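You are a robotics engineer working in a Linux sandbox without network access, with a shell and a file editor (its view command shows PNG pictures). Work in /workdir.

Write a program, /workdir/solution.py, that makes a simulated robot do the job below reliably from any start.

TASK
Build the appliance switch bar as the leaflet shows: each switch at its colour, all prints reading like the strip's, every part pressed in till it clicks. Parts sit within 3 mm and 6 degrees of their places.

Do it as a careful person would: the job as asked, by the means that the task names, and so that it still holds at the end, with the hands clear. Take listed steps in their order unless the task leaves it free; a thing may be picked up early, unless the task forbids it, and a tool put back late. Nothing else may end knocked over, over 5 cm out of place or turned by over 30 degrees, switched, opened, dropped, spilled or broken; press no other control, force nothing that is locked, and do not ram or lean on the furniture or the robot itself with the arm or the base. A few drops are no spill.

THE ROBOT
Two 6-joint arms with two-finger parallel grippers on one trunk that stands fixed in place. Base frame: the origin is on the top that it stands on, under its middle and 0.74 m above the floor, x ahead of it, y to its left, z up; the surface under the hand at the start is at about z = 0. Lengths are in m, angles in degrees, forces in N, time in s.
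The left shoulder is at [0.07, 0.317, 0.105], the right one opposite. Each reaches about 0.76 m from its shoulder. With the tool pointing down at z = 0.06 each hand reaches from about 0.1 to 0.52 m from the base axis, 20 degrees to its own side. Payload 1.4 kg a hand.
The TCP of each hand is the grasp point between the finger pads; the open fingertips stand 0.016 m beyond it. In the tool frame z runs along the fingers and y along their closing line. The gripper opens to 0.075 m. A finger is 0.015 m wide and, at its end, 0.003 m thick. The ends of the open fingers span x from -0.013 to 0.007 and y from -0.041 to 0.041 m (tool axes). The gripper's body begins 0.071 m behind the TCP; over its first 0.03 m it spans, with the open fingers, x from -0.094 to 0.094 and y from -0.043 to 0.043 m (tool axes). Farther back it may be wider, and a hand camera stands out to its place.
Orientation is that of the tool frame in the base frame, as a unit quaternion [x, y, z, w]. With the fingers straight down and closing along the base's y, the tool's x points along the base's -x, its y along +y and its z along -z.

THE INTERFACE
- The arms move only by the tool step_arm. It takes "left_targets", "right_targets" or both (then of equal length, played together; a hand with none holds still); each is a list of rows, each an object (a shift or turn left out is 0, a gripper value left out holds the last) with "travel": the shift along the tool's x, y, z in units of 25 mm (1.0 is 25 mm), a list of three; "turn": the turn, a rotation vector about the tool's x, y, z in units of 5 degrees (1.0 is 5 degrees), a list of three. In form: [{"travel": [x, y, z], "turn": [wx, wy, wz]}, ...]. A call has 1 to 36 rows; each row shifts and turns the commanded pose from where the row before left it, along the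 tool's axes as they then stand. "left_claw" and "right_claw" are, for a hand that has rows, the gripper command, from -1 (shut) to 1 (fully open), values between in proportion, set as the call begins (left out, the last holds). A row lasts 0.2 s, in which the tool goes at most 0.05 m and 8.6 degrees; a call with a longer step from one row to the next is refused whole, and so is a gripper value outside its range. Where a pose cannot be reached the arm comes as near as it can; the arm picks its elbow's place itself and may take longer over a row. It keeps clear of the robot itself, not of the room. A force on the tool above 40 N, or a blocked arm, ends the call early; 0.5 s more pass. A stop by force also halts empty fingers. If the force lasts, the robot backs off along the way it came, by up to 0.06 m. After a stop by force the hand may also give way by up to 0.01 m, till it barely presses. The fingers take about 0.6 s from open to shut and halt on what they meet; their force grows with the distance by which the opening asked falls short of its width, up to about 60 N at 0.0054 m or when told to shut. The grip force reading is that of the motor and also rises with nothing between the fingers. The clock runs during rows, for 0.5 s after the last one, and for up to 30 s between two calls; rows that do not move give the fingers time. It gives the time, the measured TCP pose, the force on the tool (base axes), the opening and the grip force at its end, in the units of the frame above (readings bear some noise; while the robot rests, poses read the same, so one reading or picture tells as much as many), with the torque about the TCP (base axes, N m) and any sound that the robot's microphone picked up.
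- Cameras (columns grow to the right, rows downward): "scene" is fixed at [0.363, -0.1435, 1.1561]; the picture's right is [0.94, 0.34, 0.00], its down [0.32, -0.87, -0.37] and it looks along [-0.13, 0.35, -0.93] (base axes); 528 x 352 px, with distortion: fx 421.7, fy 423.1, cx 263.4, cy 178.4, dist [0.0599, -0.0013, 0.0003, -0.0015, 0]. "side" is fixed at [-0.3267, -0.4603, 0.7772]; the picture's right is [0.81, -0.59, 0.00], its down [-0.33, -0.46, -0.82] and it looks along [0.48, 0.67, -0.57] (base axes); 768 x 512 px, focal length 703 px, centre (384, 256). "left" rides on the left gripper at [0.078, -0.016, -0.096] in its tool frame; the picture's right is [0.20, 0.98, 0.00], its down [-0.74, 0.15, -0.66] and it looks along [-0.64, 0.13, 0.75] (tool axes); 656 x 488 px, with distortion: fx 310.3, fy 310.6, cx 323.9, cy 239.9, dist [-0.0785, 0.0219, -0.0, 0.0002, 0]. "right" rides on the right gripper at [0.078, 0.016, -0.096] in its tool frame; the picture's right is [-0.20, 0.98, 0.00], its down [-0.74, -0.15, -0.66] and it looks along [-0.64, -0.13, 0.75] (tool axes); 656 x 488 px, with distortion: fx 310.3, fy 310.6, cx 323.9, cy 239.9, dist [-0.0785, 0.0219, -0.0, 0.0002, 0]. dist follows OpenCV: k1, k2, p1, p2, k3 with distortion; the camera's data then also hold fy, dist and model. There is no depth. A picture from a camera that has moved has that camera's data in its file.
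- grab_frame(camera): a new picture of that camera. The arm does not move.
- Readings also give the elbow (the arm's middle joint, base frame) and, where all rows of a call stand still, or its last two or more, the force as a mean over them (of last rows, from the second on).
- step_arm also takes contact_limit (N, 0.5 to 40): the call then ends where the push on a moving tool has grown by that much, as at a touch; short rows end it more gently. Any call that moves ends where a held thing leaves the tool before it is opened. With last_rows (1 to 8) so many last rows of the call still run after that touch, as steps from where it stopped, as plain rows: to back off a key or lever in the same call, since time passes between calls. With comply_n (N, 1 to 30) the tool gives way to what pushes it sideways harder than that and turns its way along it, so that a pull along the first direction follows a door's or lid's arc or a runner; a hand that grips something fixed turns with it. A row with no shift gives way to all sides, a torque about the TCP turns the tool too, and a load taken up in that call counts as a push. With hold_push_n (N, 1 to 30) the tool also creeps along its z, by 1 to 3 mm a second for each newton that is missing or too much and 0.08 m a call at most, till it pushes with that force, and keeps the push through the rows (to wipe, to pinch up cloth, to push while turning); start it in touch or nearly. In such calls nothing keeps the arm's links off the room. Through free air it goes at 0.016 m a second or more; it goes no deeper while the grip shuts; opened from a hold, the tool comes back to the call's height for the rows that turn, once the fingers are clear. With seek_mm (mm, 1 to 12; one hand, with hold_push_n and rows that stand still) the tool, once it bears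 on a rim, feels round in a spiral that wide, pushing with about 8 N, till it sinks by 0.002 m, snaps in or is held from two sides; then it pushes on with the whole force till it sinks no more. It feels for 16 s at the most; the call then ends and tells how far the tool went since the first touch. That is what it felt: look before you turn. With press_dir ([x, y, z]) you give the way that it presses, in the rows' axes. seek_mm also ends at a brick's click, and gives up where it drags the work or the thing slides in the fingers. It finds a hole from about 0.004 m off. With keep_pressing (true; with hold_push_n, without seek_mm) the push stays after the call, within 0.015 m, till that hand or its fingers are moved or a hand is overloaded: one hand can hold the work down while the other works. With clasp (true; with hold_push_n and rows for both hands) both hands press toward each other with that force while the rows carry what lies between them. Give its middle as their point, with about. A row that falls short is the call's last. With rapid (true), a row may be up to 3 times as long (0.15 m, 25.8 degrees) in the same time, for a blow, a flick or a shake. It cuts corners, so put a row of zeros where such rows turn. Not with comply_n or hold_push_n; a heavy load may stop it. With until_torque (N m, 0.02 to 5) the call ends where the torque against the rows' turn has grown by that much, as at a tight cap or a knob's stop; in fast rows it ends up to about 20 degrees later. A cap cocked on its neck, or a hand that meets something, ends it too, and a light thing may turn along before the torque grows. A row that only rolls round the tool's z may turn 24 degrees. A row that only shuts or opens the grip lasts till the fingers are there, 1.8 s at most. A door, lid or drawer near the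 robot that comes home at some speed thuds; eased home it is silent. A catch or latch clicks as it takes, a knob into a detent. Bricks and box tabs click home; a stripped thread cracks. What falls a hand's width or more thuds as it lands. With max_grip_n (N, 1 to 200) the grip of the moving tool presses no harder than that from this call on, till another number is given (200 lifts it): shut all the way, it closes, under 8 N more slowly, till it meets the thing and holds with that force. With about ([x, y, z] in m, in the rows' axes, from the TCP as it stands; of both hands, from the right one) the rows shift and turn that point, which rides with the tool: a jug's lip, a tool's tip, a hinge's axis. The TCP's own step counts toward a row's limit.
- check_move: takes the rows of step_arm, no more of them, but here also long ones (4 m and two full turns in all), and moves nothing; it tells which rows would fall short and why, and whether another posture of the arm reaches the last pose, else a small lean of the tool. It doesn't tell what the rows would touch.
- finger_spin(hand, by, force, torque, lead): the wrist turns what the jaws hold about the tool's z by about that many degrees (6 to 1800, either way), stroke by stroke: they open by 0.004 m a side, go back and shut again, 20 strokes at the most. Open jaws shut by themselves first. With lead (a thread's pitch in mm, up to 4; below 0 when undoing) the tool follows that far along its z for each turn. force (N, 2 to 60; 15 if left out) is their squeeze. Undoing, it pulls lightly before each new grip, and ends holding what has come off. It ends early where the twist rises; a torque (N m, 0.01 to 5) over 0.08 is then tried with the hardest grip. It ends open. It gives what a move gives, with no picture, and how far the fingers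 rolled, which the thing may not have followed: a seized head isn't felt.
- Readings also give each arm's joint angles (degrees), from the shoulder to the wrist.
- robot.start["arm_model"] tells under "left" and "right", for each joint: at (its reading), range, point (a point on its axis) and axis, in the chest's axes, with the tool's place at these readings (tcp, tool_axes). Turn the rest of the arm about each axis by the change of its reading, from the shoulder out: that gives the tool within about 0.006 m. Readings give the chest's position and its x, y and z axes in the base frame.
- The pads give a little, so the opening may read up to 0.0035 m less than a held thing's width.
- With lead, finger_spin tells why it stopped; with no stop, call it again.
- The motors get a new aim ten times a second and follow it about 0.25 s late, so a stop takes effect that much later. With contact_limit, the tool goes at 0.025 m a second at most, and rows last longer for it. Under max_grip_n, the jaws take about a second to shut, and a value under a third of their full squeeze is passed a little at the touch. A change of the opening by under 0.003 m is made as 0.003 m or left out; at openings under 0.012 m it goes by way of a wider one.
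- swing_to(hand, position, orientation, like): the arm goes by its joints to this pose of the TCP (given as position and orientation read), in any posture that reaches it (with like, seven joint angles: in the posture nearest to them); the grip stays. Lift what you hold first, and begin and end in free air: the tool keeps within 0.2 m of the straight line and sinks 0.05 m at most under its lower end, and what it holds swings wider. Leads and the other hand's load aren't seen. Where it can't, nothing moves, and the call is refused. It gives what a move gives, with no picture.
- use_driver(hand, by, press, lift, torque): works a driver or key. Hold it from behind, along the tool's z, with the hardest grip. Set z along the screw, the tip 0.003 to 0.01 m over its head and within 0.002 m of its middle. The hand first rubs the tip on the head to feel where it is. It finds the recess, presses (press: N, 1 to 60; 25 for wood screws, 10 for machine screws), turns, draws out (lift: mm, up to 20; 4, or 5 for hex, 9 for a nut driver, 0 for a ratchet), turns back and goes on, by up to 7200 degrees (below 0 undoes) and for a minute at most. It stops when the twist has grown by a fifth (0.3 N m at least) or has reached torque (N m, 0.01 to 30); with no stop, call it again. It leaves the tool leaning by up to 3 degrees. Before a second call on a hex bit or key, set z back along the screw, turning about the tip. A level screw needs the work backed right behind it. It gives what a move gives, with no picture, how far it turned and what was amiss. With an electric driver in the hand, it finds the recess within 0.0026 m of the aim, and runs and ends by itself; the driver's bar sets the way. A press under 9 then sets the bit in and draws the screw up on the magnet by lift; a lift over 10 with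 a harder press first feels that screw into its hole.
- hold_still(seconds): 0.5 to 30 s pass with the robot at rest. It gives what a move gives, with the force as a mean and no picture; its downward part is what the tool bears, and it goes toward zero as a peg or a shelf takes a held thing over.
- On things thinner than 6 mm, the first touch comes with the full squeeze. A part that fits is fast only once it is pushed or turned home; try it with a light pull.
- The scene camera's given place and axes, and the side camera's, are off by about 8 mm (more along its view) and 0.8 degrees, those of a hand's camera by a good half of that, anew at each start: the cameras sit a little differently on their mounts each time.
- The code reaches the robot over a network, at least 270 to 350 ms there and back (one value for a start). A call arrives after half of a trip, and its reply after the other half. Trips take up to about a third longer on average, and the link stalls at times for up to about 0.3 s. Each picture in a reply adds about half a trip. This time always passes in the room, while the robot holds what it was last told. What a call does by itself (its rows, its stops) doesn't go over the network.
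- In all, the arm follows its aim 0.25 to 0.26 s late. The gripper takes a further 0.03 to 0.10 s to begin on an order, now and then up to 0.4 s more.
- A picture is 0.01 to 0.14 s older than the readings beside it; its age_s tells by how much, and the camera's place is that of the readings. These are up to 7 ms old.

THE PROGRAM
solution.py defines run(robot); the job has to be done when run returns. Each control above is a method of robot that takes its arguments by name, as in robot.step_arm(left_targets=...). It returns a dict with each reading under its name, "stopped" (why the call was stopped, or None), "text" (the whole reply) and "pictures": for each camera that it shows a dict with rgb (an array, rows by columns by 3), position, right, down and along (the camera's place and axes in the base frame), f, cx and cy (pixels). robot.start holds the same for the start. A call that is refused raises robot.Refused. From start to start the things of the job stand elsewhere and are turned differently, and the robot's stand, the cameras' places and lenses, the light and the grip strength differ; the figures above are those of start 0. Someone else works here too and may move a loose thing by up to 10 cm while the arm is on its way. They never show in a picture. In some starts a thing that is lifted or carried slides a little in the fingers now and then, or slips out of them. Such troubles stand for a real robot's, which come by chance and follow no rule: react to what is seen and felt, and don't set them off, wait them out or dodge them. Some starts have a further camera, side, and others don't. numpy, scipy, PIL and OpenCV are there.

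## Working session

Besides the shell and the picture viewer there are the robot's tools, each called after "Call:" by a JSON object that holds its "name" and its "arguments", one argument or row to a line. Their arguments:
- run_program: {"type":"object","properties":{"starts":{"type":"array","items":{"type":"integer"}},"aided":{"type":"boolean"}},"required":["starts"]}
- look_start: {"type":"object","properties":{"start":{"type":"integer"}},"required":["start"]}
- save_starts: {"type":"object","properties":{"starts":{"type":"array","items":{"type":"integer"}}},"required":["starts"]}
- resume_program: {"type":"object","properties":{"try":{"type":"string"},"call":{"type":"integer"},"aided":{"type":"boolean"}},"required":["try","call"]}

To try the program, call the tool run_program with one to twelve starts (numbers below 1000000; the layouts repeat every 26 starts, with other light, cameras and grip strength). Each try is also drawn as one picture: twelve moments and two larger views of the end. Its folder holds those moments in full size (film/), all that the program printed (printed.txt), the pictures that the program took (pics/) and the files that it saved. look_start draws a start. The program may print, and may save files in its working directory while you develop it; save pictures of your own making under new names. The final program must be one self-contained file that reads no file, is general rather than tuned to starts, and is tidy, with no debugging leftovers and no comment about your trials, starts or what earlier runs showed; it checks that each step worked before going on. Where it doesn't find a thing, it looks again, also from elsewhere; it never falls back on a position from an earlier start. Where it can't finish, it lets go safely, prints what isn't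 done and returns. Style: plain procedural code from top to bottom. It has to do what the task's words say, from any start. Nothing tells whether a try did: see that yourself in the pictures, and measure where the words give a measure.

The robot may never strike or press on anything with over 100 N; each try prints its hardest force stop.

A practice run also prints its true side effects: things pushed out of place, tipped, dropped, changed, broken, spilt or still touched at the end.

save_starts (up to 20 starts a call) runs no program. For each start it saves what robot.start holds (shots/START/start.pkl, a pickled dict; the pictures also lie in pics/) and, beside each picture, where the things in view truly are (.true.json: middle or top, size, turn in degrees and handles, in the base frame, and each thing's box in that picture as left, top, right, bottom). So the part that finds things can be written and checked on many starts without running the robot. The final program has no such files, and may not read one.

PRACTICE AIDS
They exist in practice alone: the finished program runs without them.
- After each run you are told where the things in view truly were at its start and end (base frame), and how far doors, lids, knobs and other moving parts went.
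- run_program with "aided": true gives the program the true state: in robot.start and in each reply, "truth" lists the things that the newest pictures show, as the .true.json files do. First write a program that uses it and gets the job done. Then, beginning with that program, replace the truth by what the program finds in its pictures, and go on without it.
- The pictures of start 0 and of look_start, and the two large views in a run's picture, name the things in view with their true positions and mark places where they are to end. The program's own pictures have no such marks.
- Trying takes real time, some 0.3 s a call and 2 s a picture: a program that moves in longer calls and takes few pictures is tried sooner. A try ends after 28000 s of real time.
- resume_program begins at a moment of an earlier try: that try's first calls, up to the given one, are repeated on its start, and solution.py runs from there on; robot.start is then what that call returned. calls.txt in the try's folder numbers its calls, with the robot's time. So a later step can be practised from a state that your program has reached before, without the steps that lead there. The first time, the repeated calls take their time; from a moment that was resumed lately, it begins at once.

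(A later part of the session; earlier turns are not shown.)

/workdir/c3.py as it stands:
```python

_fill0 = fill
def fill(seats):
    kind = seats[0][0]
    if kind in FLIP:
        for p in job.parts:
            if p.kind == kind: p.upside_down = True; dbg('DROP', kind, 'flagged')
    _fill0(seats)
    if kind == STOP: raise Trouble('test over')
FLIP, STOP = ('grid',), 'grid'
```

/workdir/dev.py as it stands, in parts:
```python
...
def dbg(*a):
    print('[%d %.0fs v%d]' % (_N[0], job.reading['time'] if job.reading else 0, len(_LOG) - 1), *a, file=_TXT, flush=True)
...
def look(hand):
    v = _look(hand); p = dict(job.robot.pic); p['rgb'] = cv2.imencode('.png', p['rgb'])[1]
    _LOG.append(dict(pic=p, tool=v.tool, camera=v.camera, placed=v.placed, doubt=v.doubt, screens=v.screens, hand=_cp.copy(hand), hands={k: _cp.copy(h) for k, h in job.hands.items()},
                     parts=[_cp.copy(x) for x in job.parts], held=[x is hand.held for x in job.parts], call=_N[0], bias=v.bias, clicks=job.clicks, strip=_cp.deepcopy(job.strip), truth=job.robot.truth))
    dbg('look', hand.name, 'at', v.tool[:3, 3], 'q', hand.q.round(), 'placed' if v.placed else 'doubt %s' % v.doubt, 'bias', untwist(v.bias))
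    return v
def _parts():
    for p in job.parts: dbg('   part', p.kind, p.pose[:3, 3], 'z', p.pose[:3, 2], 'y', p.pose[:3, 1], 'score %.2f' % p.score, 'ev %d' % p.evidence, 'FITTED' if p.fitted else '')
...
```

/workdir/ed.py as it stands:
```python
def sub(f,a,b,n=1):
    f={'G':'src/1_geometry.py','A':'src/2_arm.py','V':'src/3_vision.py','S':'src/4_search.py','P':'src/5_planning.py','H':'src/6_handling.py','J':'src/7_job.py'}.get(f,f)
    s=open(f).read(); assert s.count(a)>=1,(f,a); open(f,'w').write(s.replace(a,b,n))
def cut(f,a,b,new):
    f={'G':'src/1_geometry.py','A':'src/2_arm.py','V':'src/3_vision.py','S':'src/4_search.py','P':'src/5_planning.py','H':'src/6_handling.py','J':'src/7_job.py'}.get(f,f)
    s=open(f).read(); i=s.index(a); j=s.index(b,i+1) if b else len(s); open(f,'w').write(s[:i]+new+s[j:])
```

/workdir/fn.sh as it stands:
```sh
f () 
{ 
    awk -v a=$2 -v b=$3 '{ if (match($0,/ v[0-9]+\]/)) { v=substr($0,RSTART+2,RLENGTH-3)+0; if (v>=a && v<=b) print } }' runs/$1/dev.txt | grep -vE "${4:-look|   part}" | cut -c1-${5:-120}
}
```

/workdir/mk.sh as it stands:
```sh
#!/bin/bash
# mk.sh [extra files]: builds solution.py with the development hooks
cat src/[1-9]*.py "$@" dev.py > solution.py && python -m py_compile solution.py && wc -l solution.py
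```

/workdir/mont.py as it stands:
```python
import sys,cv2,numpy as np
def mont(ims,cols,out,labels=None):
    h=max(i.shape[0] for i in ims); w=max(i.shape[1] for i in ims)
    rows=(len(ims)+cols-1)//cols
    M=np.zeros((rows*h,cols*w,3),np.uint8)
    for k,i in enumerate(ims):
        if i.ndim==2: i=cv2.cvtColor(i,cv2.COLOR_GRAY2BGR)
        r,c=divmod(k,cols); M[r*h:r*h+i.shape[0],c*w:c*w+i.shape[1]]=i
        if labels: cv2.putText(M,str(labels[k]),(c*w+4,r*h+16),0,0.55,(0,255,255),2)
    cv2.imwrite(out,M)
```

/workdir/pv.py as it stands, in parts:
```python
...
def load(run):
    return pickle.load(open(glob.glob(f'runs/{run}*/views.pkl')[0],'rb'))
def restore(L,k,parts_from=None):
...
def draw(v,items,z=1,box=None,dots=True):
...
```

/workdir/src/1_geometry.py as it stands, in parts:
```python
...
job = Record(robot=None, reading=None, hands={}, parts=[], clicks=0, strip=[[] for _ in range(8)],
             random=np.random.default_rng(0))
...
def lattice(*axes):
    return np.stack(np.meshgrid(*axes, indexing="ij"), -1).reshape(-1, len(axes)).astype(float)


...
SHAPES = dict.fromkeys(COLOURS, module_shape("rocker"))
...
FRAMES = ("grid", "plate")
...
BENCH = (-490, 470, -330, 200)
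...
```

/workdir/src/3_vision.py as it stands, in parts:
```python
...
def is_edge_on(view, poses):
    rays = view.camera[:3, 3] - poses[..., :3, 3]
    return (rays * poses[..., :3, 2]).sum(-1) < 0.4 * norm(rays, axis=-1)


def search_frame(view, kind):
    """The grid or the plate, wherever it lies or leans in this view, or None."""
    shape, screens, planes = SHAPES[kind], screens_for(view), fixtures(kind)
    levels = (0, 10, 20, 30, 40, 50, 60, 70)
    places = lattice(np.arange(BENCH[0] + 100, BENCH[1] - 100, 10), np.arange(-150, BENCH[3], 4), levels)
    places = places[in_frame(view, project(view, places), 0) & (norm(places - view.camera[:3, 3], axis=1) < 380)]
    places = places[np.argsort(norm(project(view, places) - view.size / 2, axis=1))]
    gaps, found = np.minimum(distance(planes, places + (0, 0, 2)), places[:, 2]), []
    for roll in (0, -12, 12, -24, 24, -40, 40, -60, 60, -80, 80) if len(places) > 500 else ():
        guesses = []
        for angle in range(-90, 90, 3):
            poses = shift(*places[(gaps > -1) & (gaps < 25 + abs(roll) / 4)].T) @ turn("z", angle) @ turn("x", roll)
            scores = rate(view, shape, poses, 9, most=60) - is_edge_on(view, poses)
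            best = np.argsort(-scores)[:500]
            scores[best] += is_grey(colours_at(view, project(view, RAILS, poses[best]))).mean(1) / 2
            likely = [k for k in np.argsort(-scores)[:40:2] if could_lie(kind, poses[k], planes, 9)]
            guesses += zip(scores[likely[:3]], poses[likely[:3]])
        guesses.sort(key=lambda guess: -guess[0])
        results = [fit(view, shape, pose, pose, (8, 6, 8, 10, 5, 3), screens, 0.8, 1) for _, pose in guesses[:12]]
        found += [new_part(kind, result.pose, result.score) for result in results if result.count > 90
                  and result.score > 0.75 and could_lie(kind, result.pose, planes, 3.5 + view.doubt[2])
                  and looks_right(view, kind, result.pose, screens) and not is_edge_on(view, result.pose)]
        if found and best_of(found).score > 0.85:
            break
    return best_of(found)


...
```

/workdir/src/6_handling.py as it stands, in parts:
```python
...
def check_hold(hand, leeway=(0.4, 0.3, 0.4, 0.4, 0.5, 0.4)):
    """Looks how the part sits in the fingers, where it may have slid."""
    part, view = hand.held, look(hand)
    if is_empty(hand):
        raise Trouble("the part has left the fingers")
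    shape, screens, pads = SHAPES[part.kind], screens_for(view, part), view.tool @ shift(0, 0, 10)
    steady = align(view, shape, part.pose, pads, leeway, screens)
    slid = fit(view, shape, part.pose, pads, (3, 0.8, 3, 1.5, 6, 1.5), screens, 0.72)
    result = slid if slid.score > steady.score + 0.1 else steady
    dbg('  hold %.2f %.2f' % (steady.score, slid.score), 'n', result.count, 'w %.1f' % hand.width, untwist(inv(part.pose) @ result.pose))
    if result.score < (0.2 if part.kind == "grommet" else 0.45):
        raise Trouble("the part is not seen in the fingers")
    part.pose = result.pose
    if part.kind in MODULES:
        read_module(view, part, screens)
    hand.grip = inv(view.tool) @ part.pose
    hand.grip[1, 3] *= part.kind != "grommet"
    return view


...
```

Call:
{"name": "run_program", "arguments": {
  "starts": [100,92,96,93]
}}

```text
start 100: the program ran to its end; ended at 1806 s after 318 calls; force stops 0; side effects: none; picture: runs/040_start100/film.png
truly, at the start (base frame, m): cable grommet middle [0.213, 0.157, 0.008], turned -133.0 degrees; cable grommet middle [0.413, -0.035, 0.008], turned -36.0 degrees; grid frame middle [0.423, 0.472, 0.017], turned -90.0 degrees; red oven switch module middle [0.271, -0.011, 0.012], turned -136.0 degrees; blue fridge switch module middle [0.218, 0.551, 0.012], turned -37.0 degrees; green washer switch module middle [0.301, 0.514, 0.012], turned 152.0 degrees; yellow hood switch module middle [0.221, 0.655, 0.012], turned -133.0 degrees; fuse module middle [0.305, 0.608, 0.012], turned -124.0 degrees; fuse module middle [0.37, 0.717, 0.012], turned -154.0 degrees; fuse module middle [0.077, 0.075, 0.012], turned -150.0 degrees; fuse module middle [0.142, 0.313, 0.012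], turned 105.0 degrees; clip-on face plate middle [0.42, 0.155, 0.017], turned -90.0 degrees; red tap valve middle [0.415, -0.25, 0.035], turned -90.0 degrees; cross handle middle [0.33, -0.265, 0.007], turned -100.0 degrees; blue tap valve middle [0.415, -0.18, 0.035], turned -90.0 degrees; spout bush middle [0.33, -0.175, 0.011], turned -90.0 degrees
truly, at the end (base frame, m): cable grommet middle [0.285, 0.25, 0.024], turned -148.0 degrees; cable grommet middle [0.285, 0.37, 0.024], turned 101.0 degrees; grid frame middle [-0.004, 0.541, 0.005], turned -124.0 degrees; red oven switch module middle [0.271, -0.011, 0.012], turned -136.0 degrees; blue fridge switch module middle [0.218, 0.551, 0.012], turned -37.0 degrees; green washer switch module middle [0.301, 0.514, 0.012], turned 152.0 degrees; yellow hood switch module middle [0.221, 0.655, 0.012], turned -133.0 degrees; fuse module middle [0.305, 0.608, 0.012], turned -124.0 degrees; fuse module middle [0.37, 0.717, 0.012], turned -154.0 degrees; fuse module middle [0.077, 0.075, 0.012], turned -150.0 degrees; fuse module middle [0.142, 0.313, 0.012], turned 105.0 degrees; clip-on face plate middle [0.42, 0.155, 0.017], turned -90.0 degrees; pillar base ring middle [0.245, -0.275, 0.004], turned -90.0 degrees; cross handle middle [0.33, -0.265, 0.007], turned -100.0 degrees; blue index button middle [0.245, -0.2, 0.008], turned -90.0 degrees; spout bush middle [0.33, -0.175, 0.011], turned -90.0 degrees
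Not done, as no grid could be fitted: grid frame, switches, fuses, face plate.

start 92: the program ran to its end; ended at 428 s after 186 calls; force stops 0; side effects: none; picture: runs/040_start92/film.png
truly, at the start (base frame, m): cable grommet middle [0.027, 0.094, 0.008], turned -73.0 degrees; cable grommet middle [0.139, -0.019, 0.008], turned -61.0 degrees; grid frame middle [0.37, 0.315, 0.017], turned -90.0 degrees; red oven switch module middle [0.281, -0.135, 0.012], turned 142.0 degrees; blue fridge switch module middle [0.223, 0.477, 0.012], turned 146.0 degrees; green washer switch module middle [0.157, 0.303, 0.012], turned -46.0 degrees; yellow hood switch module middle [0.291, 0.547, 0.012], turned -3.0 degrees; fuse module middle [0.098, 0.488, 0.012], turned -155.0 degrees; fuse module middle [0.278, 0.341, 0.012], turned -172.0 degrees; fuse module middle [0.317, 0.089, 0.012], turned -18.0 degrees; fuse module middle [0.035, 0.565, 0.012], turned 130.0 degrees; clip-on face plate middle [0.37, 0.005, 0.017], turned -90.0 degrees; blue tap valve middle [0.365, -0.33, 0.035], turned -90.0 degrees; red tap valve middle [0.365, -0.4, 0.035], turned -90.0 degrees; spout bush middle [0.28, -0.325, 0.011], turned -90.0 degrees; leaflet middle [0.534, 0.425, 0.133], turned -90.0 degrees
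truly, at the end (base frame, m): cable grommet middle [0.235, 0.22, 0.024], turned 32.0 degrees; cable grommet middle [0.235, 0.1, 0.024], turned 14.0 degrees; grid frame middle [0.235, 0.16, 0.053], turned -90.0 degrees; red oven switch module middle [0.281, -0.135, 0.012], turned 142.0 degrees; blue fridge switch module middle [0.223, 0.477, 0.012], turned 146.0 degrees; green washer switch module middle [0.157, 0.303, 0.012], turned -46.0 degrees; yellow hood switch module middle [0.291, 0.547, 0.012], turned -3.0 degrees; fuse module middle [0.098, 0.488, 0.012], turned -155.0 degrees; fuse module middle [0.278, 0.341, 0.012], turned -172.0 degrees; fuse module middle [0.317, 0.089, 0.012], turned -18.0 degrees; fuse module middle [0.035, 0.565, 0.012], turned 130.0 degrees; clip-on face plate middle [0.37, 0.005, 0.017], turned -90.0 degrees; spout bush middle [0.28, -0.325, 0.011], turned -90.0 degrees; valve shroud middle [0.205, -0.275, 0.017], turned -90.0 degrees; blue tap valve middle [0.365, -0.33, 0.035], turned -90.0 degrees; blue index button middle [0.195, -0.35, 0.008], turned -90.0 degrees
Not done, as test over: grid frame, switches, fuses, face plate.

start 96: the program ran to its end; ended at 360 s after 187 calls; force stops 0; side effects: none; picture: runs/040_start96/film.png
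truly, at the start (base frame, m): cable grommet middle [0.269, -0.035, 0.008], turned -57.0 degrees; cable grommet middle [0.327, 0.089, 0.008], turned -161.0 degrees; grid frame middle [0.42, 0.465, 0.017], turned -90.0 degrees; red oven switch module middle [0.259, 0.082, 0.012], turned 168.0 degrees; blue fridge switch module middle [0.337, 0.606, 0.012], turned 158.0 degrees; green washer switch module middle [0.284, 0.686, 0.012], turned -102.0 degrees; yellow hood switch module middle [0.275, 0.517, 0.012], turned 30.0 degrees; fuse module middle [0.139, 0.472, 0.012], turned 46.0 degrees; fuse module middle [0.414, 0.669, 0.012], turned -2.0 degrees; fuse module middle [0.363, -0.077, 0.012], turned 57.0 degrees; fuse module middle [0.251, 0.592, 0.012], turned 48.0 degrees; clip-on face plate middle [0.42, 0.155, 0.017], turned -90.0 degrees; red tap valve middle [0.415, -0.25, 0.035], turned -90.0 degrees; cross handle middle [0.33, -0.265, 0.007], turned -100.0 degrees; blue tap valve middle [0.415, -0.18, 0.035], turned -90.0 degrees; spout bush middle [0.33, -0.175, 0.011], turned -90.0 degrees
truly, at the end (base frame, m): cable grommet middle [0.285, 0.37, 0.024], turned 3.0 degrees; cable grommet middle [0.285, 0.25, 0.024], turned -115.0 degrees; grid frame middle [0.285, 0.31, 0.053], turned -90.0 degrees; red oven switch module middle [0.259, 0.082, 0.012], turned 168.0 degrees; blue fridge switch module middle [0.337, 0.606, 0.012], turned 158.0 degrees; green washer switch module middle [0.284, 0.686, 0.012], turned -102.0 degrees; yellow hood switch module middle [0.275, 0.517, 0.012], turned 30.0 degrees; fuse module middle [0.139, 0.472, 0.012], turned 46.0 degrees; fuse module middle [0.414, 0.669, 0.012], turned -2.0 degrees; fuse module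 middle [0.363, -0.077, 0.012], turned 57.0 degrees; fuse module middle [0.251, 0.592, 0.012], turned 48.0 degrees; clip-on face plate middle [0.42, 0.155, 0.017], turned -90.0 degrees; pillar base ring middle [0.245, -0.275, 0.004], turned -90.0 degrees; cross handle middle [0.33, -0.265, 0.007], turned -100.0 degrees; blue index button middle [0.245, -0.2, 0.008], turned -90.0 degrees; spout bush middle [0.33, -0.175, 0.011], turned -90.0 degrees
Not done, as test over: grid frame, switches, fuses, face plate.

start 93: the program ran to its end; ended at 452 s after 223 calls; force stops 0; side effects: none; picture: runs/040_start93/film.png
truly, at the start (base frame, m): cable grommet middle [0.228, -0.212, 0.008], turned -10.0 degrees; cable grommet middle [0.212, -0.131, 0.008], turned -151.0 degrees; grid frame middle [0.37, 0.315, 0.017], turned -90.0 degrees; red oven switch module middle [0.157, 0.05, 0.012], turned 24.0 degrees; blue fridge switch module middle [0.211, 0.503, 0.012], turned -143.0 degrees; green washer switch module middle [0.067, 0.535, 0.012], turned 3.0 degrees; yellow hood switch module middle [0.324, 0.551, 0.012], turned 64.0 degrees; fuse module middle [0.311, 0.143, 0.012], turned -5.0 degrees; fuse module middle [0.127, 0.526, 0.012], turned 84.0 degrees; fuse module middle [0.122, -0.076, 0.012], turned -6.0 degrees; fuse module middle [0.104, 0.428, 0.012], turned -148.0 degrees; clip-on face plate middle [0.37, 0.005, 0.017], turned -90.0 degrees; blue tap valve middle [0.365, -0.33, 0.035], turned -90.0 degrees; red tap valve middle [0.365, -0.4, 0.035], turned -90.0 degrees; spout bush middle [0.28, -0.325, 0.011], turned -90.0 degrees; leaflet middle [0.534, 0.425, 0.133], turned -90.0 degrees
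truly, at the end (base frame, m): cable grommet middle [0.235, 0.22, 0.024], turned 18.0 degrees; cable grommet middle [0.235, 0.1, 0.024], turned -104.0 degrees; grid frame middle [0.235, 0.16, 0.053], turned -90.0 degrees; red oven switch module middle [0.157, 0.05, 0.012], turned 24.0 degrees; blue fridge switch module middle [0.211, 0.503, 0.012], turned -143.0 degrees; green washer switch module middle [0.067, 0.535, 0.012], turned 3.0 degrees; yellow hood switch module middle [0.324, 0.551, 0.012], turned 64.0 degrees; fuse module middle [0.311, 0.143, 0.012], turned -5.0 degrees; fuse module middle [0.127, 0.526, 0.012], turned 84.0 degrees; fuse module middle [0.122, -0.076, 0.012], turned -5.0 degrees; fuse module middle [0.104, 0.428, 0.012], turned -148.0 degrees; clip-on face plate middle [0.37, 0.005, 0.017], turned -90.0 degrees; spout bush middle [0.28, -0.325, 0.011], turned -90.0 degrees; valve shroud middle [0.205, -0.275, 0.017], turned -90.0 degrees; blue tap valve middle [0.365, -0.33, 0.035], turned -90.0 degrees; blue index button middle [0.195, -0.35, 0.008], turned -90.0 degrees
Not done, as test over: grid frame, switches, fuses, face plate.
```

```bash
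cd /workdir; python sm.py 040; . ./fn.sh; for s in 100 92 96 93; do echo == $s; awk '/DROP grid/{p=1} p' runs/040_start$s/dev.txt | grep -vE "look|   part|push|line|REPLY" | cut -c1-135 | head -22; done
```

```text
040_start100 .GRO .GRO 
   DROP-gri ..topple .lost@42  real time 1882 cpu 1285 mem 256 
040_start92 .GRO .GRO? press@25 
   DROP-gri nograsp@26 ..topple .!fingers did not get ro@34 .GRI  real time 289 cpu 65 mem 228 
040_start93 .!has left fingers@14 .GRO ..GRO 
   DROP-gri nograspx4@35 ..topple nograspx2@42 ..GRI  real time 285 cpu 37 mem 232 
040_start96 .GRO .b GRO 
   DROP-gri ..topple .GRI  real time 228 cpu 25 mem 230 
== 100
[96 179s v23] DROP grid flagged
[96 179s v23] PICK grid at [-155.  135.   12.] left cost 14 from [-0.  -0.7  0.7] x [-0.  -0.7 -0.7]
[100 188s v24]   refit True 0.96 grid [-7.1  1.7  0.  -0.2 -0.1 -0.2]
[100 188s v24] PICK grid at [-162.1  136.7   12. ] left cost 14 from [-0.  -0.7  0.7] x [-0.  -0.7 -0.7]
[103 192s v25]   refit True 0.95 grid [0.5 0.6 0.1 0.  0.  0.1]
[104 197s v25]   arrive [-0.4 -0.4  0.9] dq [ 0.1 -0.1  0.   0.   0.2  0.2] q [ 48.  22. 106.  17.  30.  38.] gap [2.5] [-0.1, -0.1, -0
[105 198s v25]   grip [-0.5 -0.5  0.8] w 25.9 of 27.099999999999994 58.2
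[107 200s v26]   hold 0.95 0.94 n 255 w 25.9 [ 0.1  0.4  0.  -0.   0.   0.3]
[107 200s v26] PLACE grid [-230.6 -282.7   53. ] [ 0.  -1.  -0.3] False 0
[110 209s v27]   hold 0.71 0.75 n 255 w 25.9 [-0.1 -0.2  0.   0.  -0.  -0.1]
[112 216s v27]   down [ 0.2  2.2 -2.8] [0.0, -0.2, -1.5]
[157 569s v41] PICK grid at [-333.1  -39.    24. ] left cost 14 from [-0.  -0.7  0.7] x [-0.  -0.7 -0.7]
[161 602s v42]   refit False 0.75 grid [ 0. -0. -0. -0.  0. -0.]
[318 1806s v87] real time 1882 cpu 1285 mem 256
== 92
[117 234s v26] DROP grid flagged
[117 234s v26] NOGRASP grid [-154.9  134.9   12.4] 0
[117 234s v26] PICK grid at [-154.9  134.9   12.4] left cost 5.0 from [-0. -0.  1.] x [1. 0. 0.]
[121 246s v27]   refit True 0.87 grid [-0.3  0.1  0.1  0.2 -0.  -0.1]
[122 250s v27]   arrive [ 1.6 -1.1  0.1] dq [-0.3 -0.   0.   0.3 -0.1 -0.2] q [ 10.  12. 113.  53.  -1. -82.] gap [15.1] [-1.1, -0.1, 0
[124 254s v27]   grip [0.2 1.  0.2] w 53.1 of 54.0 53.8
[126 256s v28]   hold 0.86 0.86 n 328 w 53.1 [ 0.5  0.1  0.2 -0.1 -0.2 -0.1]
[126 256s v28] PLACE grid [-240. -260.    0.] [0. 0. 1.] False 0
[129 263s v29]   hold 0.88 0.90 n 328 w 53.1 [ 0.1  0.1  0.1  0.  -0.1  0. ]
[130 268s v29]   down [-0.5  0.3  0.4] [-0.5, 0.4, 0.3]
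[132 272s v29] PICK grid at [-240.5 -259.6    0.4] left cost 14 from [0.  0.7 0.7] x [-0.   0.7 -0.7]
[136 281s v30]   refit True 0.88 grid [ 0.5  1.1 -0.5 -0.3  0.1 -0.4]
[138 287s v30]   arrive [ 1.8 -0.1 -0.6] dq [ 0.1 -0.   0.1  0.3  0.2  0.2] q [ 82.  -6. 141.  47. -49. -96.] gap [1.4] [0.5, 0.2, 1.0]
[141 291s v30]   grip [ 0.   0.3 -0.2] w 25.9 of 27.099999999999994 54.1
[143 293s v31]   hold 0.61 0.60 n 360 w 25.9 [ 0.   0.4 -0.   0.2  0.1 -0. ]
[143 293s v31] PLACE grid [142.2 -95.1  53. ] [ 0.   1.  -0.3] False 0
[147 310s v32]   hold 0.59 0.98 n 365 w 25.9 [ 0.2  0.1 -4.   8.2 -0.  -0.4]
[148 315s v32]   down [-1.3  0.   0.7] [0.9, 1.3, 0.7]
[153 324s v33] PICK grid at [140.1 -93.5   1. ] left cost 12.0 from [-0. -0.  1.] x [-1.  0. -0.]
[158 366s v34]   refit True 0.83 grid [ 0.6  0.3 -1.1  0.4 -0.4 -0.2]
[159 370s v34]   arrive [-0.7 -0.8  7.2] dq [ 0.  -0.6 -1.   1.8  0.1 -0.3] q [-80.  12. 113.  53.   1.   5.] gap [9.] [-0.2, -2.4, 5.9
[159 370s v34] TROUBLE the fingers did not get round the part
== 96
[117 219s v31] DROP grid flagged
[117 219s v31] PICK grid at [-154.8  134.8   12.6] left cost 5.0 from [-0. -0.  1.] x [1. 0. 0.]
[121 227s v32]   refit True 0.90 grid [-0.3  0.3  0.   0.3  0.1 -0.1]
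[122 231s v32]   arrive [ 1.8 -0.3 -2.2] dq [-0.2  0.3  0.1  0.  -0.  -0.1] q [ 29.  36.  80.  66.  -1. -62.] gap [12.7] [-1.4, -0.5, -
[125 236s v32]   grip [-0.4  0.4 -0.3] w 53.1 of 54.0 53.9
[127 238s v33]   hold 0.90 0.90 n 346 w 53.1 [ 0.6 -0.   0.6 -0.1 -0.   0.2]
[127 238s v33] PLACE grid [-260. -180.    0.] [0. 0. 1.] False 0
[130 244s v34]   hold 0.85 0.85 n 346 w 53.1 [ 0.1 -0.   0.1  0.  -0.  -0. ]
[132 249s v34]   down [-1.3  0.1  1.2] [-1.0, 0.8, 0.5]
[134 254s v34] PICK grid at [-261.3 -179.9    1.2] left cost 14 from [0.  0.7 0.7] x [-0.   0.7 -0.7]
[138 262s v35]   refit True 0.98 grid [ 0.5  2.4 -0.5 -0.   0.1  0. ]
[139 266s v35]   arrive [ 2.4 -0.   0.1] dq [-0.1 -0.1  0.1  0.5  0.3 -0.1] q [ 60.  31.  94.  62. -45. -98.] gap [2.2] [-1.2, -2.1, 1.
[141 269s v35]   grip [-1.3 -0.6 -1. ] w 25.8 of 27.099999999999994 53.8
[143 271s v36]   hold 0.70 0.78 n 356 w 25.8 [-0.  -0.  -0.3 -0.2  0.2  0.1]
[143 271s v36] PLACE grid [-342.2  -95.1   53. ] [ 0.   1.  -0.3] False 0
[146 279s v37]   hold 0.67 0.99 n 369 w 25.8 [-0.4 -0.8 -4.8  9.7  0.1 -0.5]
[148 286s v37]   down [ 0.4 -0.9 -3.7] [-0.8, 1.6, -1.5]
[154 296s v38] PICK grid at [-339.1  -93.3    2. ] left cost 5.0 from [-0. -0.  1.] x [1. 0. 0.]
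[158 307s v39]   refit True 0.88 grid [ 0.6  1.6 -1.3  0.4  0.  -0.2]
[159 312s v39]   arrive [ 0.1 -0.6  1. ] dq [-0.  -0.1 -0.1  0.2 -0.3 -0.1] q [ 70.  34.  84.  63.  -2. -25.] gap [3.9] [-0.2, 0.3, 0.1
[161 316s v39]   grip [-0.7  0.5  0.4] w 53.1 of 54.0 53.6
[163 318s v40]   hold 0.92 0.92 n 349 w 53.1 [ 0.2  0.1  0.7  0.  -0.3  0.1]
== 93
[143 266s v35] DROP grid flagged
[143 266s v35] NOGRASP grid [-155.2  135.3   12.5] 0
[143 266s v35] NOGRASP grid [-155.2  135.3   12.5] 1
[143 266s v35] NOGRASP grid [-155.2  135.3   12.5] 2
[143 266s v35] NOGRASP grid [-155.2  135.3   12.5] 3
[143 266s v35] PICK grid at [-155.2  135.3   12.5] left cost 14 from [-0. -0.  1.] x [-0. -1. -0.]
[147 279s v36]   refit True 0.96 grid [-1.5 -0.8  0.1 -0.   0.5  0.1]
[149 285s v36]   arrive [ 0.9 -0.5  0.4] dq [-0.  -0.3  0.3 -0.1  0.2  0.1] q [21. 27. 93. 61.  1. 23.] gap [3.4] [0.2, 1.0, 0.8]
[150 287s v36]   grip [ 0.6 -0.7  0.4] w 25.9 of 27.099999999999994 59.1
[152 289s v37]   hold 0.95 0.95 n 218 w 25.9 [-0.1  0.3  0.4  0.3 -0.2 -0.1]
[152 289s v37] PLACE grid [280.  40.   0.] [0. 0. 1.] False 0
[155 296s v38]   hold 0.86 0.86 n 219 w 25.9 [ 0.1  0.  -0.1 -0.2  0.1 -0. ]
[156 301s v38]   down [-0.1  0.4  0.4] [0.3, 0.1, -0.9]
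[158 306s v38] PICK grid at [280.3  40.5   1.2] right cost 14 from [-0.  -0.7  0.7] x [-0.  -0.7 -0.7]
[163 318s v39]   refit True 0.85 grid [-0.3 -1.6 -0.6  0.2  0.5  0.5]
[164 322s v39]   arrive [ 0.2 -0.1 -0.5] dq [ 0.1  0.2 -0.1  0.2  0.1  0.1] q [ 76. -20. 156.  -2.  22.  21.] gap [1.8] [-0.7, -0.3, -0
[165 324s v39]   grip [ 0.1 -0.  -0.4] w 25.9 of 27.099999999999994 59.3
[167 326s v40]   hold 0.59 0.96 n 359 w 25.9 [ 0.2 -0.4 -3.  -7.2 -0.1  0. ]
[167 326s v40] PLACE grid [ 275.9 -146.5   53. ] [ 0.  -1.  -0.3] False 0
[171 338s v41]   hold 0.96 0.98 n 359 w 25.9 [ 0.   0.1  0.1 -0.  -0.   0. ]
[172 342s v41]   down [ 0.8  0.2 -2.2] [1.2, 0.1, -1.2]
[177 351s v42] NOGRASP grid [ 285.3 -151.4    0.6] 0
```

```bash
cd /workdir; cat > q3.py <<'E'
from pv import *
ims=[];lab=[]
for run,k in [('040_start96',35),('040_start96',36),('040_start96',37),('040_start96',38),('040_start100',27),('040_start100',28)]:
    L=load(run); v=restore(L,k); 
    g=L[min(k+1,len(L)-1)]
    items=[]
    if v.hand.held is not None: items=[(SHAPES['grid'],v.tool@(g['hand'].grip))]
    ims.append(draw(v,items)); lab.append(f'{run} {k}')
mont(ims,3,'v/a.png',lab)
E
python q3.py; cat > solution.py <<'E'
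def run(robot):
    r = robot.grab_frame(camera="scene")
    for t in r["truth"]:
        if "grid" in t["name"]: print(t)
E
```

```text
(no output)
```

View /workdir/v/a.png

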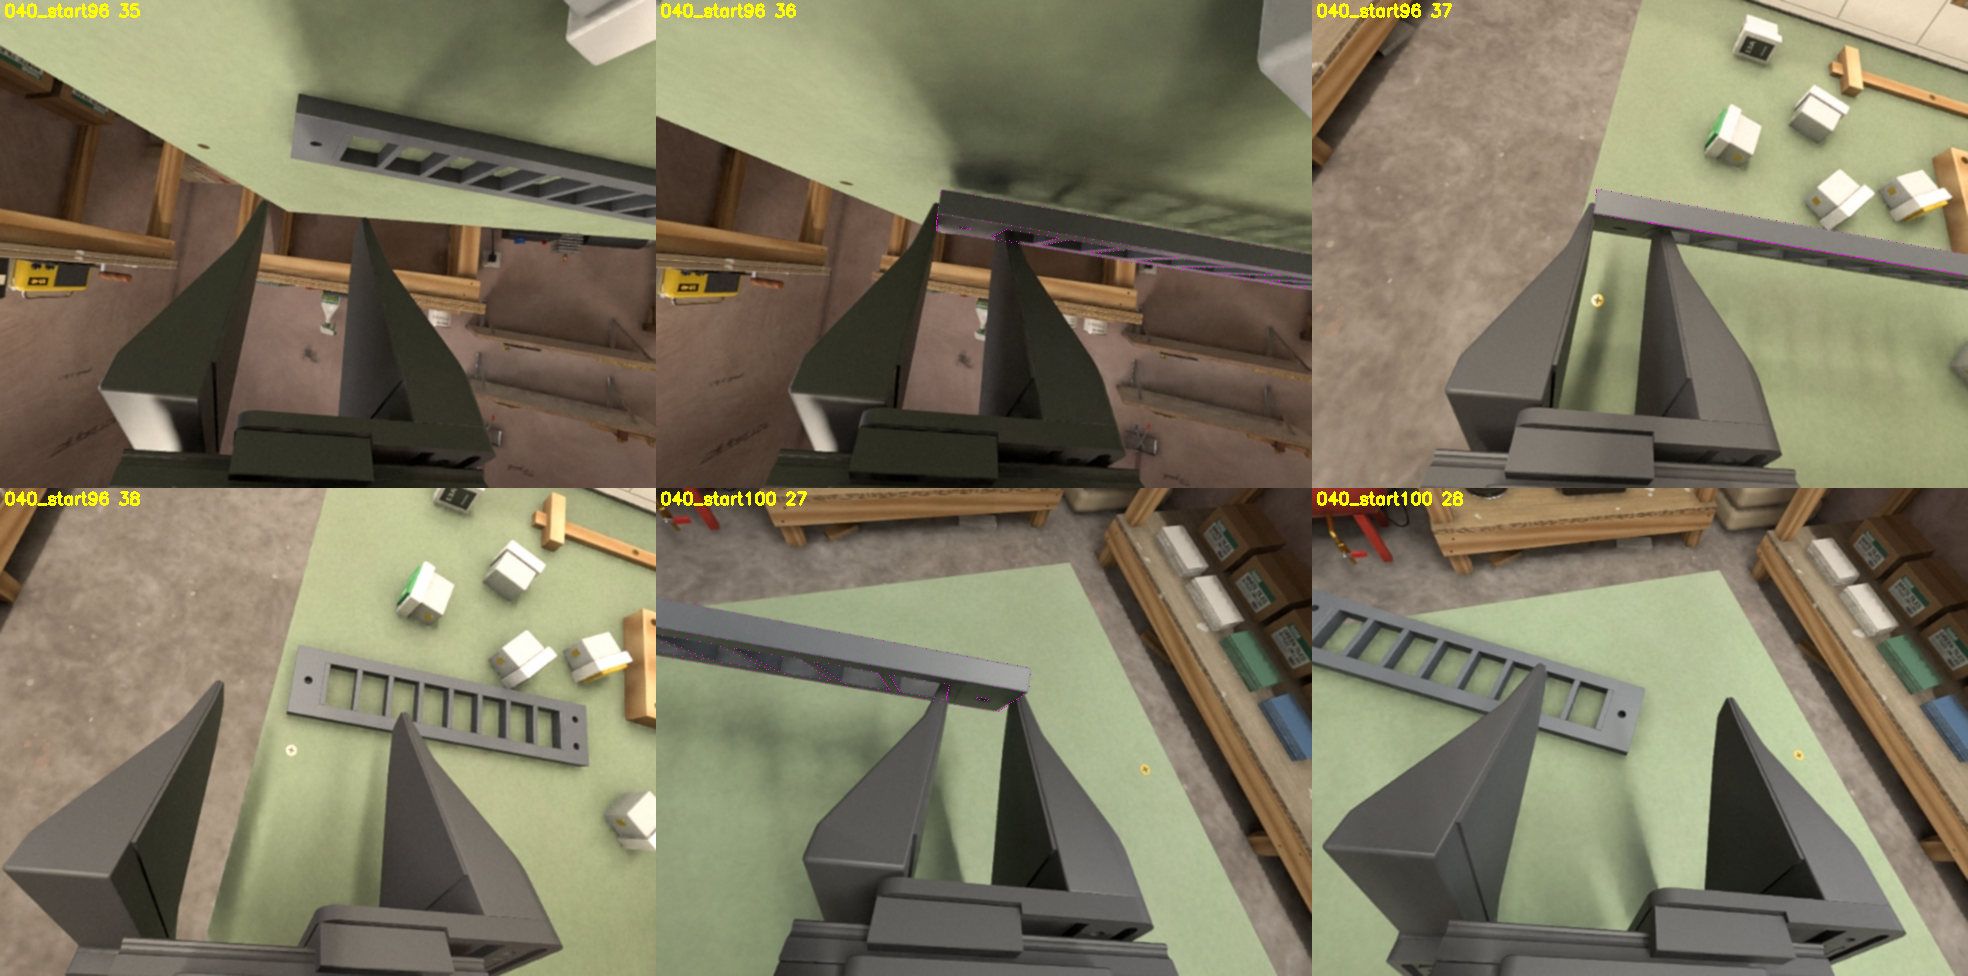

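Call:
{"name": "resume_program", "arguments": {
  "try": "040_start96",
  "call": 154,
  "aided": true
}}

```text
start 96: the program ran to its end; ended at 297 s after 1 calls; force stops 0; side effects: none; picture: runs/041_start96/film.png
truly, at the start (base frame, m): cable grommet middle [0.269, -0.035, 0.008], turned -57.0 degrees; cable grommet middle [0.327, 0.089, 0.008], turned -161.0 degrees; grid frame middle [0.42, 0.465, 0.017], turned -90.0 degrees; red oven switch module middle [0.259, 0.082, 0.012], turned 168.0 degrees; blue fridge switch module middle [0.337, 0.606, 0.012], turned 158.0 degrees; green washer switch module middle [0.284, 0.686, 0.012], turned -102.0 degrees; yellow hood switch module middle [0.275, 0.517, 0.012], turned 30.0 degrees; fuse module middle [0.139, 0.472, 0.012], turned 46.0 degrees; fuse module middle [0.414, 0.669, 0.012], turned -2.0 degrees; fuse module middle [0.363, -0.077, 0.012], turned 57.0 degrees; fuse module middle [0.251, 0.592, 0.012], turned 48.0 degrees; clip-on face plate middle [0.42, 0.155, 0.017], turned -90.0 degrees; red tap valve middle [0.415, -0.25, 0.035], turned -90.0 degrees; cross handle middle [0.33, -0.265, 0.007], turned -100.0 degrees; blue tap valve middle [0.415, -0.18, 0.035], turned -90.0 degrees; spout bush middle [0.33, -0.175, 0.011], turned -90.0 degrees
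truly, at the end (base frame, m): cable grommet middle [0.285, 0.37, 0.024], turned 3.0 degrees; cable grommet middle [0.285, 0.25, 0.024], turned -115.0 degrees; grid frame middle [0.192, 0.649, 0.005], turned -86.0 degrees; red oven switch module middle [0.259, 0.082, 0.012], turned 168.0 degrees; blue fridge switch module middle [0.337, 0.606, 0.012], turned 158.0 degrees; green washer switch module middle [0.284, 0.686, 0.012], turned -102.0 degrees; yellow hood switch module middle [0.275, 0.517, 0.012], turned 30.0 degrees; fuse module middle [0.139, 0.472, 0.012], turned 46.0 degrees; fuse module middle [0.414, 0.669, 0.012], turned -2.0 degrees; fuse module middle [0.363, -0.077, 0.012], turned 57.0 degrees; fuse module middle [0.251, 0.592, 0.012], turned 48.0 degrees; clip-on face plate middle [0.42, 0.155, 0.017], turned -90.0 degrees; pillar base ring middle [0.245, -0.275, 0.004], turned -90.0 degrees; cross handle middle [0.33, -0.265, 0.007], turned -100.0 degrees; blue index button middle [0.245, -0.2, 0.008], turned -90.0 degrees; spout bush middle [0.33, -0.175, 0.011], turned -90.0 degrees
{'name': 'grid frame', 'centre': [0.192, 0.649, 0.005], 'size': [0.258, 0.054, 0.009], 'yaw': -86.0, 'tilt': 0, 'foot_top_z': [0.0, 0.009]}
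```

```bash
cd /workdir; python - <<'E'
from ed import *
sub('H','''    result = slid if slid.score > steady.score + 0.1 else steady
''','''    is_telling = part.kind not in FRAMES or not is_edge_on(view, slid.pose)
    result = slid if is_telling and slid.score > steady.score + 0.1 else steady
''')
sub('V','lattice(np.arange(BENCH[0] + 100, BENCH[1] - 100, 10), np.arange(-150, BENCH[3], 4), levels)','lattice(np.arange(*BENCH[:2], 8), np.arange(*BENCH[2:], 5), levels)')
sub('dev.py',"    return v\ndef _parts","    for t in job.robot.truth or []:\n        if t['name'] in ('grid frame', 'clip-on face plate') and t['tilt'] > 30: dbg('  TRUTH', t['name'], t['tilt'], t['yaw'])\n    return v\ndef _parts")
E
./mk.sh c3.py
```

```text
2006 solution.py
```

Call:
{"name": "run_program", "arguments": {
  "starts": [100,92,96,93],
  "aided": true
}}

```text
start 100: the program ran to its end; ended at 319 s after 159 calls; force stops 0; side effects: none; picture: runs/042_start100/film.png
truly, at the start (base frame, m): cable grommet middle [0.213, 0.157, 0.008], turned -133.0 degrees; cable grommet middle [0.413, -0.035, 0.008], turned -36.0 degrees; grid frame middle [0.423, 0.472, 0.017], turned -90.0 degrees; red oven switch module middle [0.271, -0.011, 0.012], turned -136.0 degrees; blue fridge switch module middle [0.218, 0.551, 0.012], turned -37.0 degrees; green washer switch module middle [0.301, 0.514, 0.012], turned 152.0 degrees; yellow hood switch module middle [0.221, 0.655, 0.012], turned -133.0 degrees; fuse module middle [0.305, 0.608, 0.012], turned -124.0 degrees; fuse module middle [0.37, 0.717, 0.012], turned -154.0 degrees; fuse module middle [0.077, 0.075, 0.012], turned -150.0 degrees; fuse module middle [0.142, 0.313, 0.012], turned 105.0 degrees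; clip-on face plate middle [0.42, 0.155, 0.017], turned -90.0 degrees; red tap valve middle [0.415, -0.25, 0.035], turned -90.0 degrees; cross handle middle [0.33, -0.265, 0.007], turned -100.0 degrees; blue tap valve middle [0.415, -0.18, 0.035], turned -90.0 degrees; spout bush middle [0.33, -0.175, 0.011], turned -90.0 degrees
truly, at the end (base frame, m): cable grommet middle [0.285, 0.25, 0.024], turned -148.0 degrees; cable grommet middle [0.285, 0.37, 0.024], turned 11.0 degrees; grid frame middle [0.285, 0.31, 0.053], turned -90.0 degrees; red oven switch module middle [0.271, -0.011, 0.012], turned -136.0 degrees; blue fridge switch module middle [0.218, 0.551, 0.012], turned -37.0 degrees; green washer switch module middle [0.301, 0.514, 0.012], turned 152.0 degrees; yellow hood switch module middle [0.221, 0.655, 0.012], turned -133.0 degrees; fuse module middle [0.305, 0.608, 0.012], turned -124.0 degrees; fuse module middle [0.37, 0.717, 0.012], turned -154.0 degrees; fuse module middle [0.077, 0.075, 0.012], turned -150.0 degrees; fuse module middle [0.142, 0.313, 0.012], turned 105.0 degrees; clip-on face plate middle [0.42, 0.155, 0.017], turned -90.0 degrees; pillar base ring middle [0.245, -0.275, 0.004], turned -90.0 degrees; cross handle middle [0.33, -0.265, 0.007], turned -100.0 degrees; blue index button middle [0.245, -0.2, 0.008], turned -90.0 degrees; spout bush middle [0.33, -0.175, 0.011], turned -90.0 degrees
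Not done, as test over: grid frame, switches, fuses, face plate.

start 92: the program ran to its end; ended at 500 s after 245 calls; force stops 0; side effects: none; picture: runs/042_start92/film.png
truly, at the start (base frame, m): cable grommet middle [0.027, 0.094, 0.008], turned -73.0 degrees; cable grommet middle [0.139, -0.019, 0.008], turned -61.0 degrees; grid frame middle [0.37, 0.315, 0.017], turned -90.0 degrees; red oven switch module middle [0.281, -0.135, 0.012], turned 142.0 degrees; blue fridge switch module middle [0.223, 0.477, 0.012], turned 146.0 degrees; green washer switch module middle [0.157, 0.303, 0.012], turned -46.0 degrees; yellow hood switch module middle [0.291, 0.547, 0.012], turned -3.0 degrees; fuse module middle [0.098, 0.488, 0.012], turned -155.0 degrees; fuse module middle [0.278, 0.341, 0.012], turned -172.0 degrees; fuse module middle [0.317, 0.089, 0.012], turned -18.0 degrees; fuse module middle [0.035, 0.565, 0.012], turned 130.0 degrees; clip-on face plate middle [0.37, 0.005, 0.017], turned -90.0 degrees; blue tap valve middle [0.365, -0.33, 0.035], turned -90.0 degrees; red tap valve middle [0.365, -0.4, 0.035], turned -90.0 degrees; spout bush middle [0.28, -0.325, 0.011], turned -90.0 degrees; leaflet middle [0.534, 0.425, 0.133], turned -90.0 degrees
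truly, at the end (base frame, m): cable grommet middle [0.235, 0.22, 0.024], turned -60.0 degrees; cable grommet middle [0.235, 0.1, 0.024], turned 14.0 degrees; grid frame middle [0.235, 0.16, 0.053], turned -90.0 degrees; red oven switch module middle [0.281, -0.135, 0.012], turned 142.0 degrees; blue fridge switch module middle [0.223, 0.477, 0.012], turned 146.0 degrees; green washer switch module middle [0.157, 0.303, 0.012], turned -46.0 degrees; yellow hood switch module middle [0.291, 0.547, 0.012], turned -3.0 degrees; fuse module middle [0.098, 0.488, 0.012], turned -155.0 degrees; fuse module middle [0.278, 0.341, 0.012], turned -172.0 degrees; fuse module middle [0.317, 0.089, 0.012], turned -18.0 degrees; fuse module middle [0.035, 0.565, 0.012], turned 130.0 degrees; clip-on face plate middle [0.37, 0.005, 0.017], turned -90.0 degrees; spout bush middle [0.28, -0.325, 0.011], turned -90.0 degrees; valve shroud middle [0.205, -0.275, 0.017], turned -90.0 degrees; blue tap valve middle [0.365, -0.33, 0.035], turned -90.0 degrees; blue index button middle [0.195, -0.35, 0.008], turned -90.0 degrees
Not done, as test over: grid frame, switches, fuses, face plate.

start 96: the program ran to its end; ended at 308 s after 154 calls; force stops 0; side effects: none; picture: runs/042_start96/film.png
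truly, at the start (base frame, m): cable grommet middle [0.269, -0.035, 0.008], turned -57.0 degrees; cable grommet middle [0.327, 0.089, 0.008], turned -161.0 degrees; grid frame middle [0.42, 0.465, 0.017], turned -90.0 degrees; red oven switch module middle [0.259, 0.082, 0.012], turned 168.0 degrees; blue fridge switch module middle [0.337, 0.606, 0.012], turned 158.0 degrees; green washer switch module middle [0.284, 0.686, 0.012], turned -102.0 degrees; yellow hood switch module middle [0.275, 0.517, 0.012], turned 30.0 degrees; fuse module middle [0.139, 0.472, 0.012], turned 46.0 degrees; fuse module middle [0.414, 0.669, 0.012], turned -2.0 degrees; fuse module middle [0.363, -0.077, 0.012], turned 57.0 degrees; fuse module middle [0.251, 0.592, 0.012], turned 48.0 degrees; clip-on face plate middle [0.42, 0.155, 0.017], turned -90.0 degrees; red tap valve middle [0.415, -0.25, 0.035], turned -90.0 degrees; cross handle middle [0.33, -0.265, 0.007], turned -100.0 degrees; blue tap valve middle [0.415, -0.18, 0.035], turned -90.0 degrees; spout bush middle [0.33, -0.175, 0.011], turned -90.0 degrees
truly, at the end (base frame, m): cable grommet middle [0.285, 0.37, 0.024], turned 3.0 degrees; cable grommet middle [0.285, 0.25, 0.024], turned -115.0 degrees; grid frame middle [0.285, 0.31, 0.053], turned -90.0 degrees; red oven switch module middle [0.259, 0.082, 0.012], turned 168.0 degrees; blue fridge switch module middle [0.337, 0.606, 0.012], turned 158.0 degrees; green washer switch module middle [0.284, 0.686, 0.012], turned -102.0 degrees; yellow hood switch module middle [0.275, 0.517, 0.012], turned 30.0 degrees; fuse module middle [0.139, 0.472, 0.012], turned 46.0 degrees; fuse module middle [0.414, 0.669, 0.012], turned -2.0 degrees; fuse module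 middle [0.363, -0.077, 0.012], turned 57.0 degrees; fuse module middle [0.251, 0.592, 0.012], turned 48.0 degrees; clip-on face plate middle [0.42, 0.155, 0.017], turned -90.0 degrees; pillar base ring middle [0.245, -0.275, 0.004], turned -90.0 degrees; cross handle middle [0.33, -0.265, 0.007], turned -100.0 degrees; blue index button middle [0.245, -0.2, 0.008], turned -90.0 degrees; spout bush middle [0.33, -0.175, 0.011], turned -90.0 degrees
Not done, as test over: grid frame, switches, fuses, face plate.

start 93: the program ran to its end; ended at 403 s after 201 calls; force stops 0; side effects: none; picture: runs/042_start93/film.png
truly, at the start (base frame, m): cable grommet middle [0.228, -0.212, 0.008], turned -10.0 degrees; cable grommet middle [0.212, -0.131, 0.008], turned -151.0 degrees; grid frame middle [0.37, 0.315, 0.017], turned -90.0 degrees; red oven switch module middle [0.157, 0.05, 0.012], turned 24.0 degrees; blue fridge switch module middle [0.211, 0.503, 0.012], turned -143.0 degrees; green washer switch module middle [0.067, 0.535, 0.012], turned 3.0 degrees; yellow hood switch module middle [0.324, 0.551, 0.012], turned 64.0 degrees; fuse module middle [0.311, 0.143, 0.012], turned -5.0 degrees; fuse module middle [0.127, 0.526, 0.012], turned 84.0 degrees; fuse module middle [0.122, -0.076, 0.012], turned -6.0 degrees; fuse module middle [0.104, 0.428, 0.012], turned -148.0 degrees; clip-on face plate middle [0.37, 0.005, 0.017], turned -90.0 degrees; blue tap valve middle [0.365, -0.33, 0.035], turned -90.0 degrees; red tap valve middle [0.365, -0.4, 0.035], turned -90.0 degrees; spout bush middle [0.28, -0.325, 0.011], turned -90.0 degrees; leaflet middle [0.534, 0.425, 0.133], turned -90.0 degrees
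truly, at the end (base frame, m): cable grommet middle [0.235, 0.22, 0.024], turned -27.0 degrees; cable grommet middle [0.235, 0.1, 0.024], turned -92.0 degrees; grid frame middle [0.235, 0.16, 0.053], turned -90.0 degrees; red oven switch module middle [0.157, 0.05, 0.012], turned 24.0 degrees; blue fridge switch module middle [0.238, 0.511, 0.012], turned -156.0 degrees; green washer switch module middle [0.067, 0.535, 0.012], turned 3.0 degrees; yellow hood switch module middle [0.324, 0.551, 0.012], turned 64.0 degrees; fuse module middle [0.311, 0.143, 0.012], turned -5.0 degrees; fuse module middle [0.115, 0.553, 0.012], turned 118.0 degrees; fuse module middle [0.122, -0.076, 0.012], turned -6.0 degrees; fuse module middle [0.113, 0.422, 0.012], turned -152.0 degrees; clip-on face plate middle [0.37, 0.005, 0.017], turned -90.0 degrees; spout bush middle [0.28, -0.325, 0.011], turned -90.0 degrees; valve shroud middle [0.205, -0.275, 0.017], turned -90.0 degrees; blue tap valve middle [0.365, -0.33, 0.035], turned -90.0 degrees; blue index button middle [0.195, -0.35, 0.008], turned -90.0 degrees
Not done, as test over: grid frame, switches, fuses, face plate.
```

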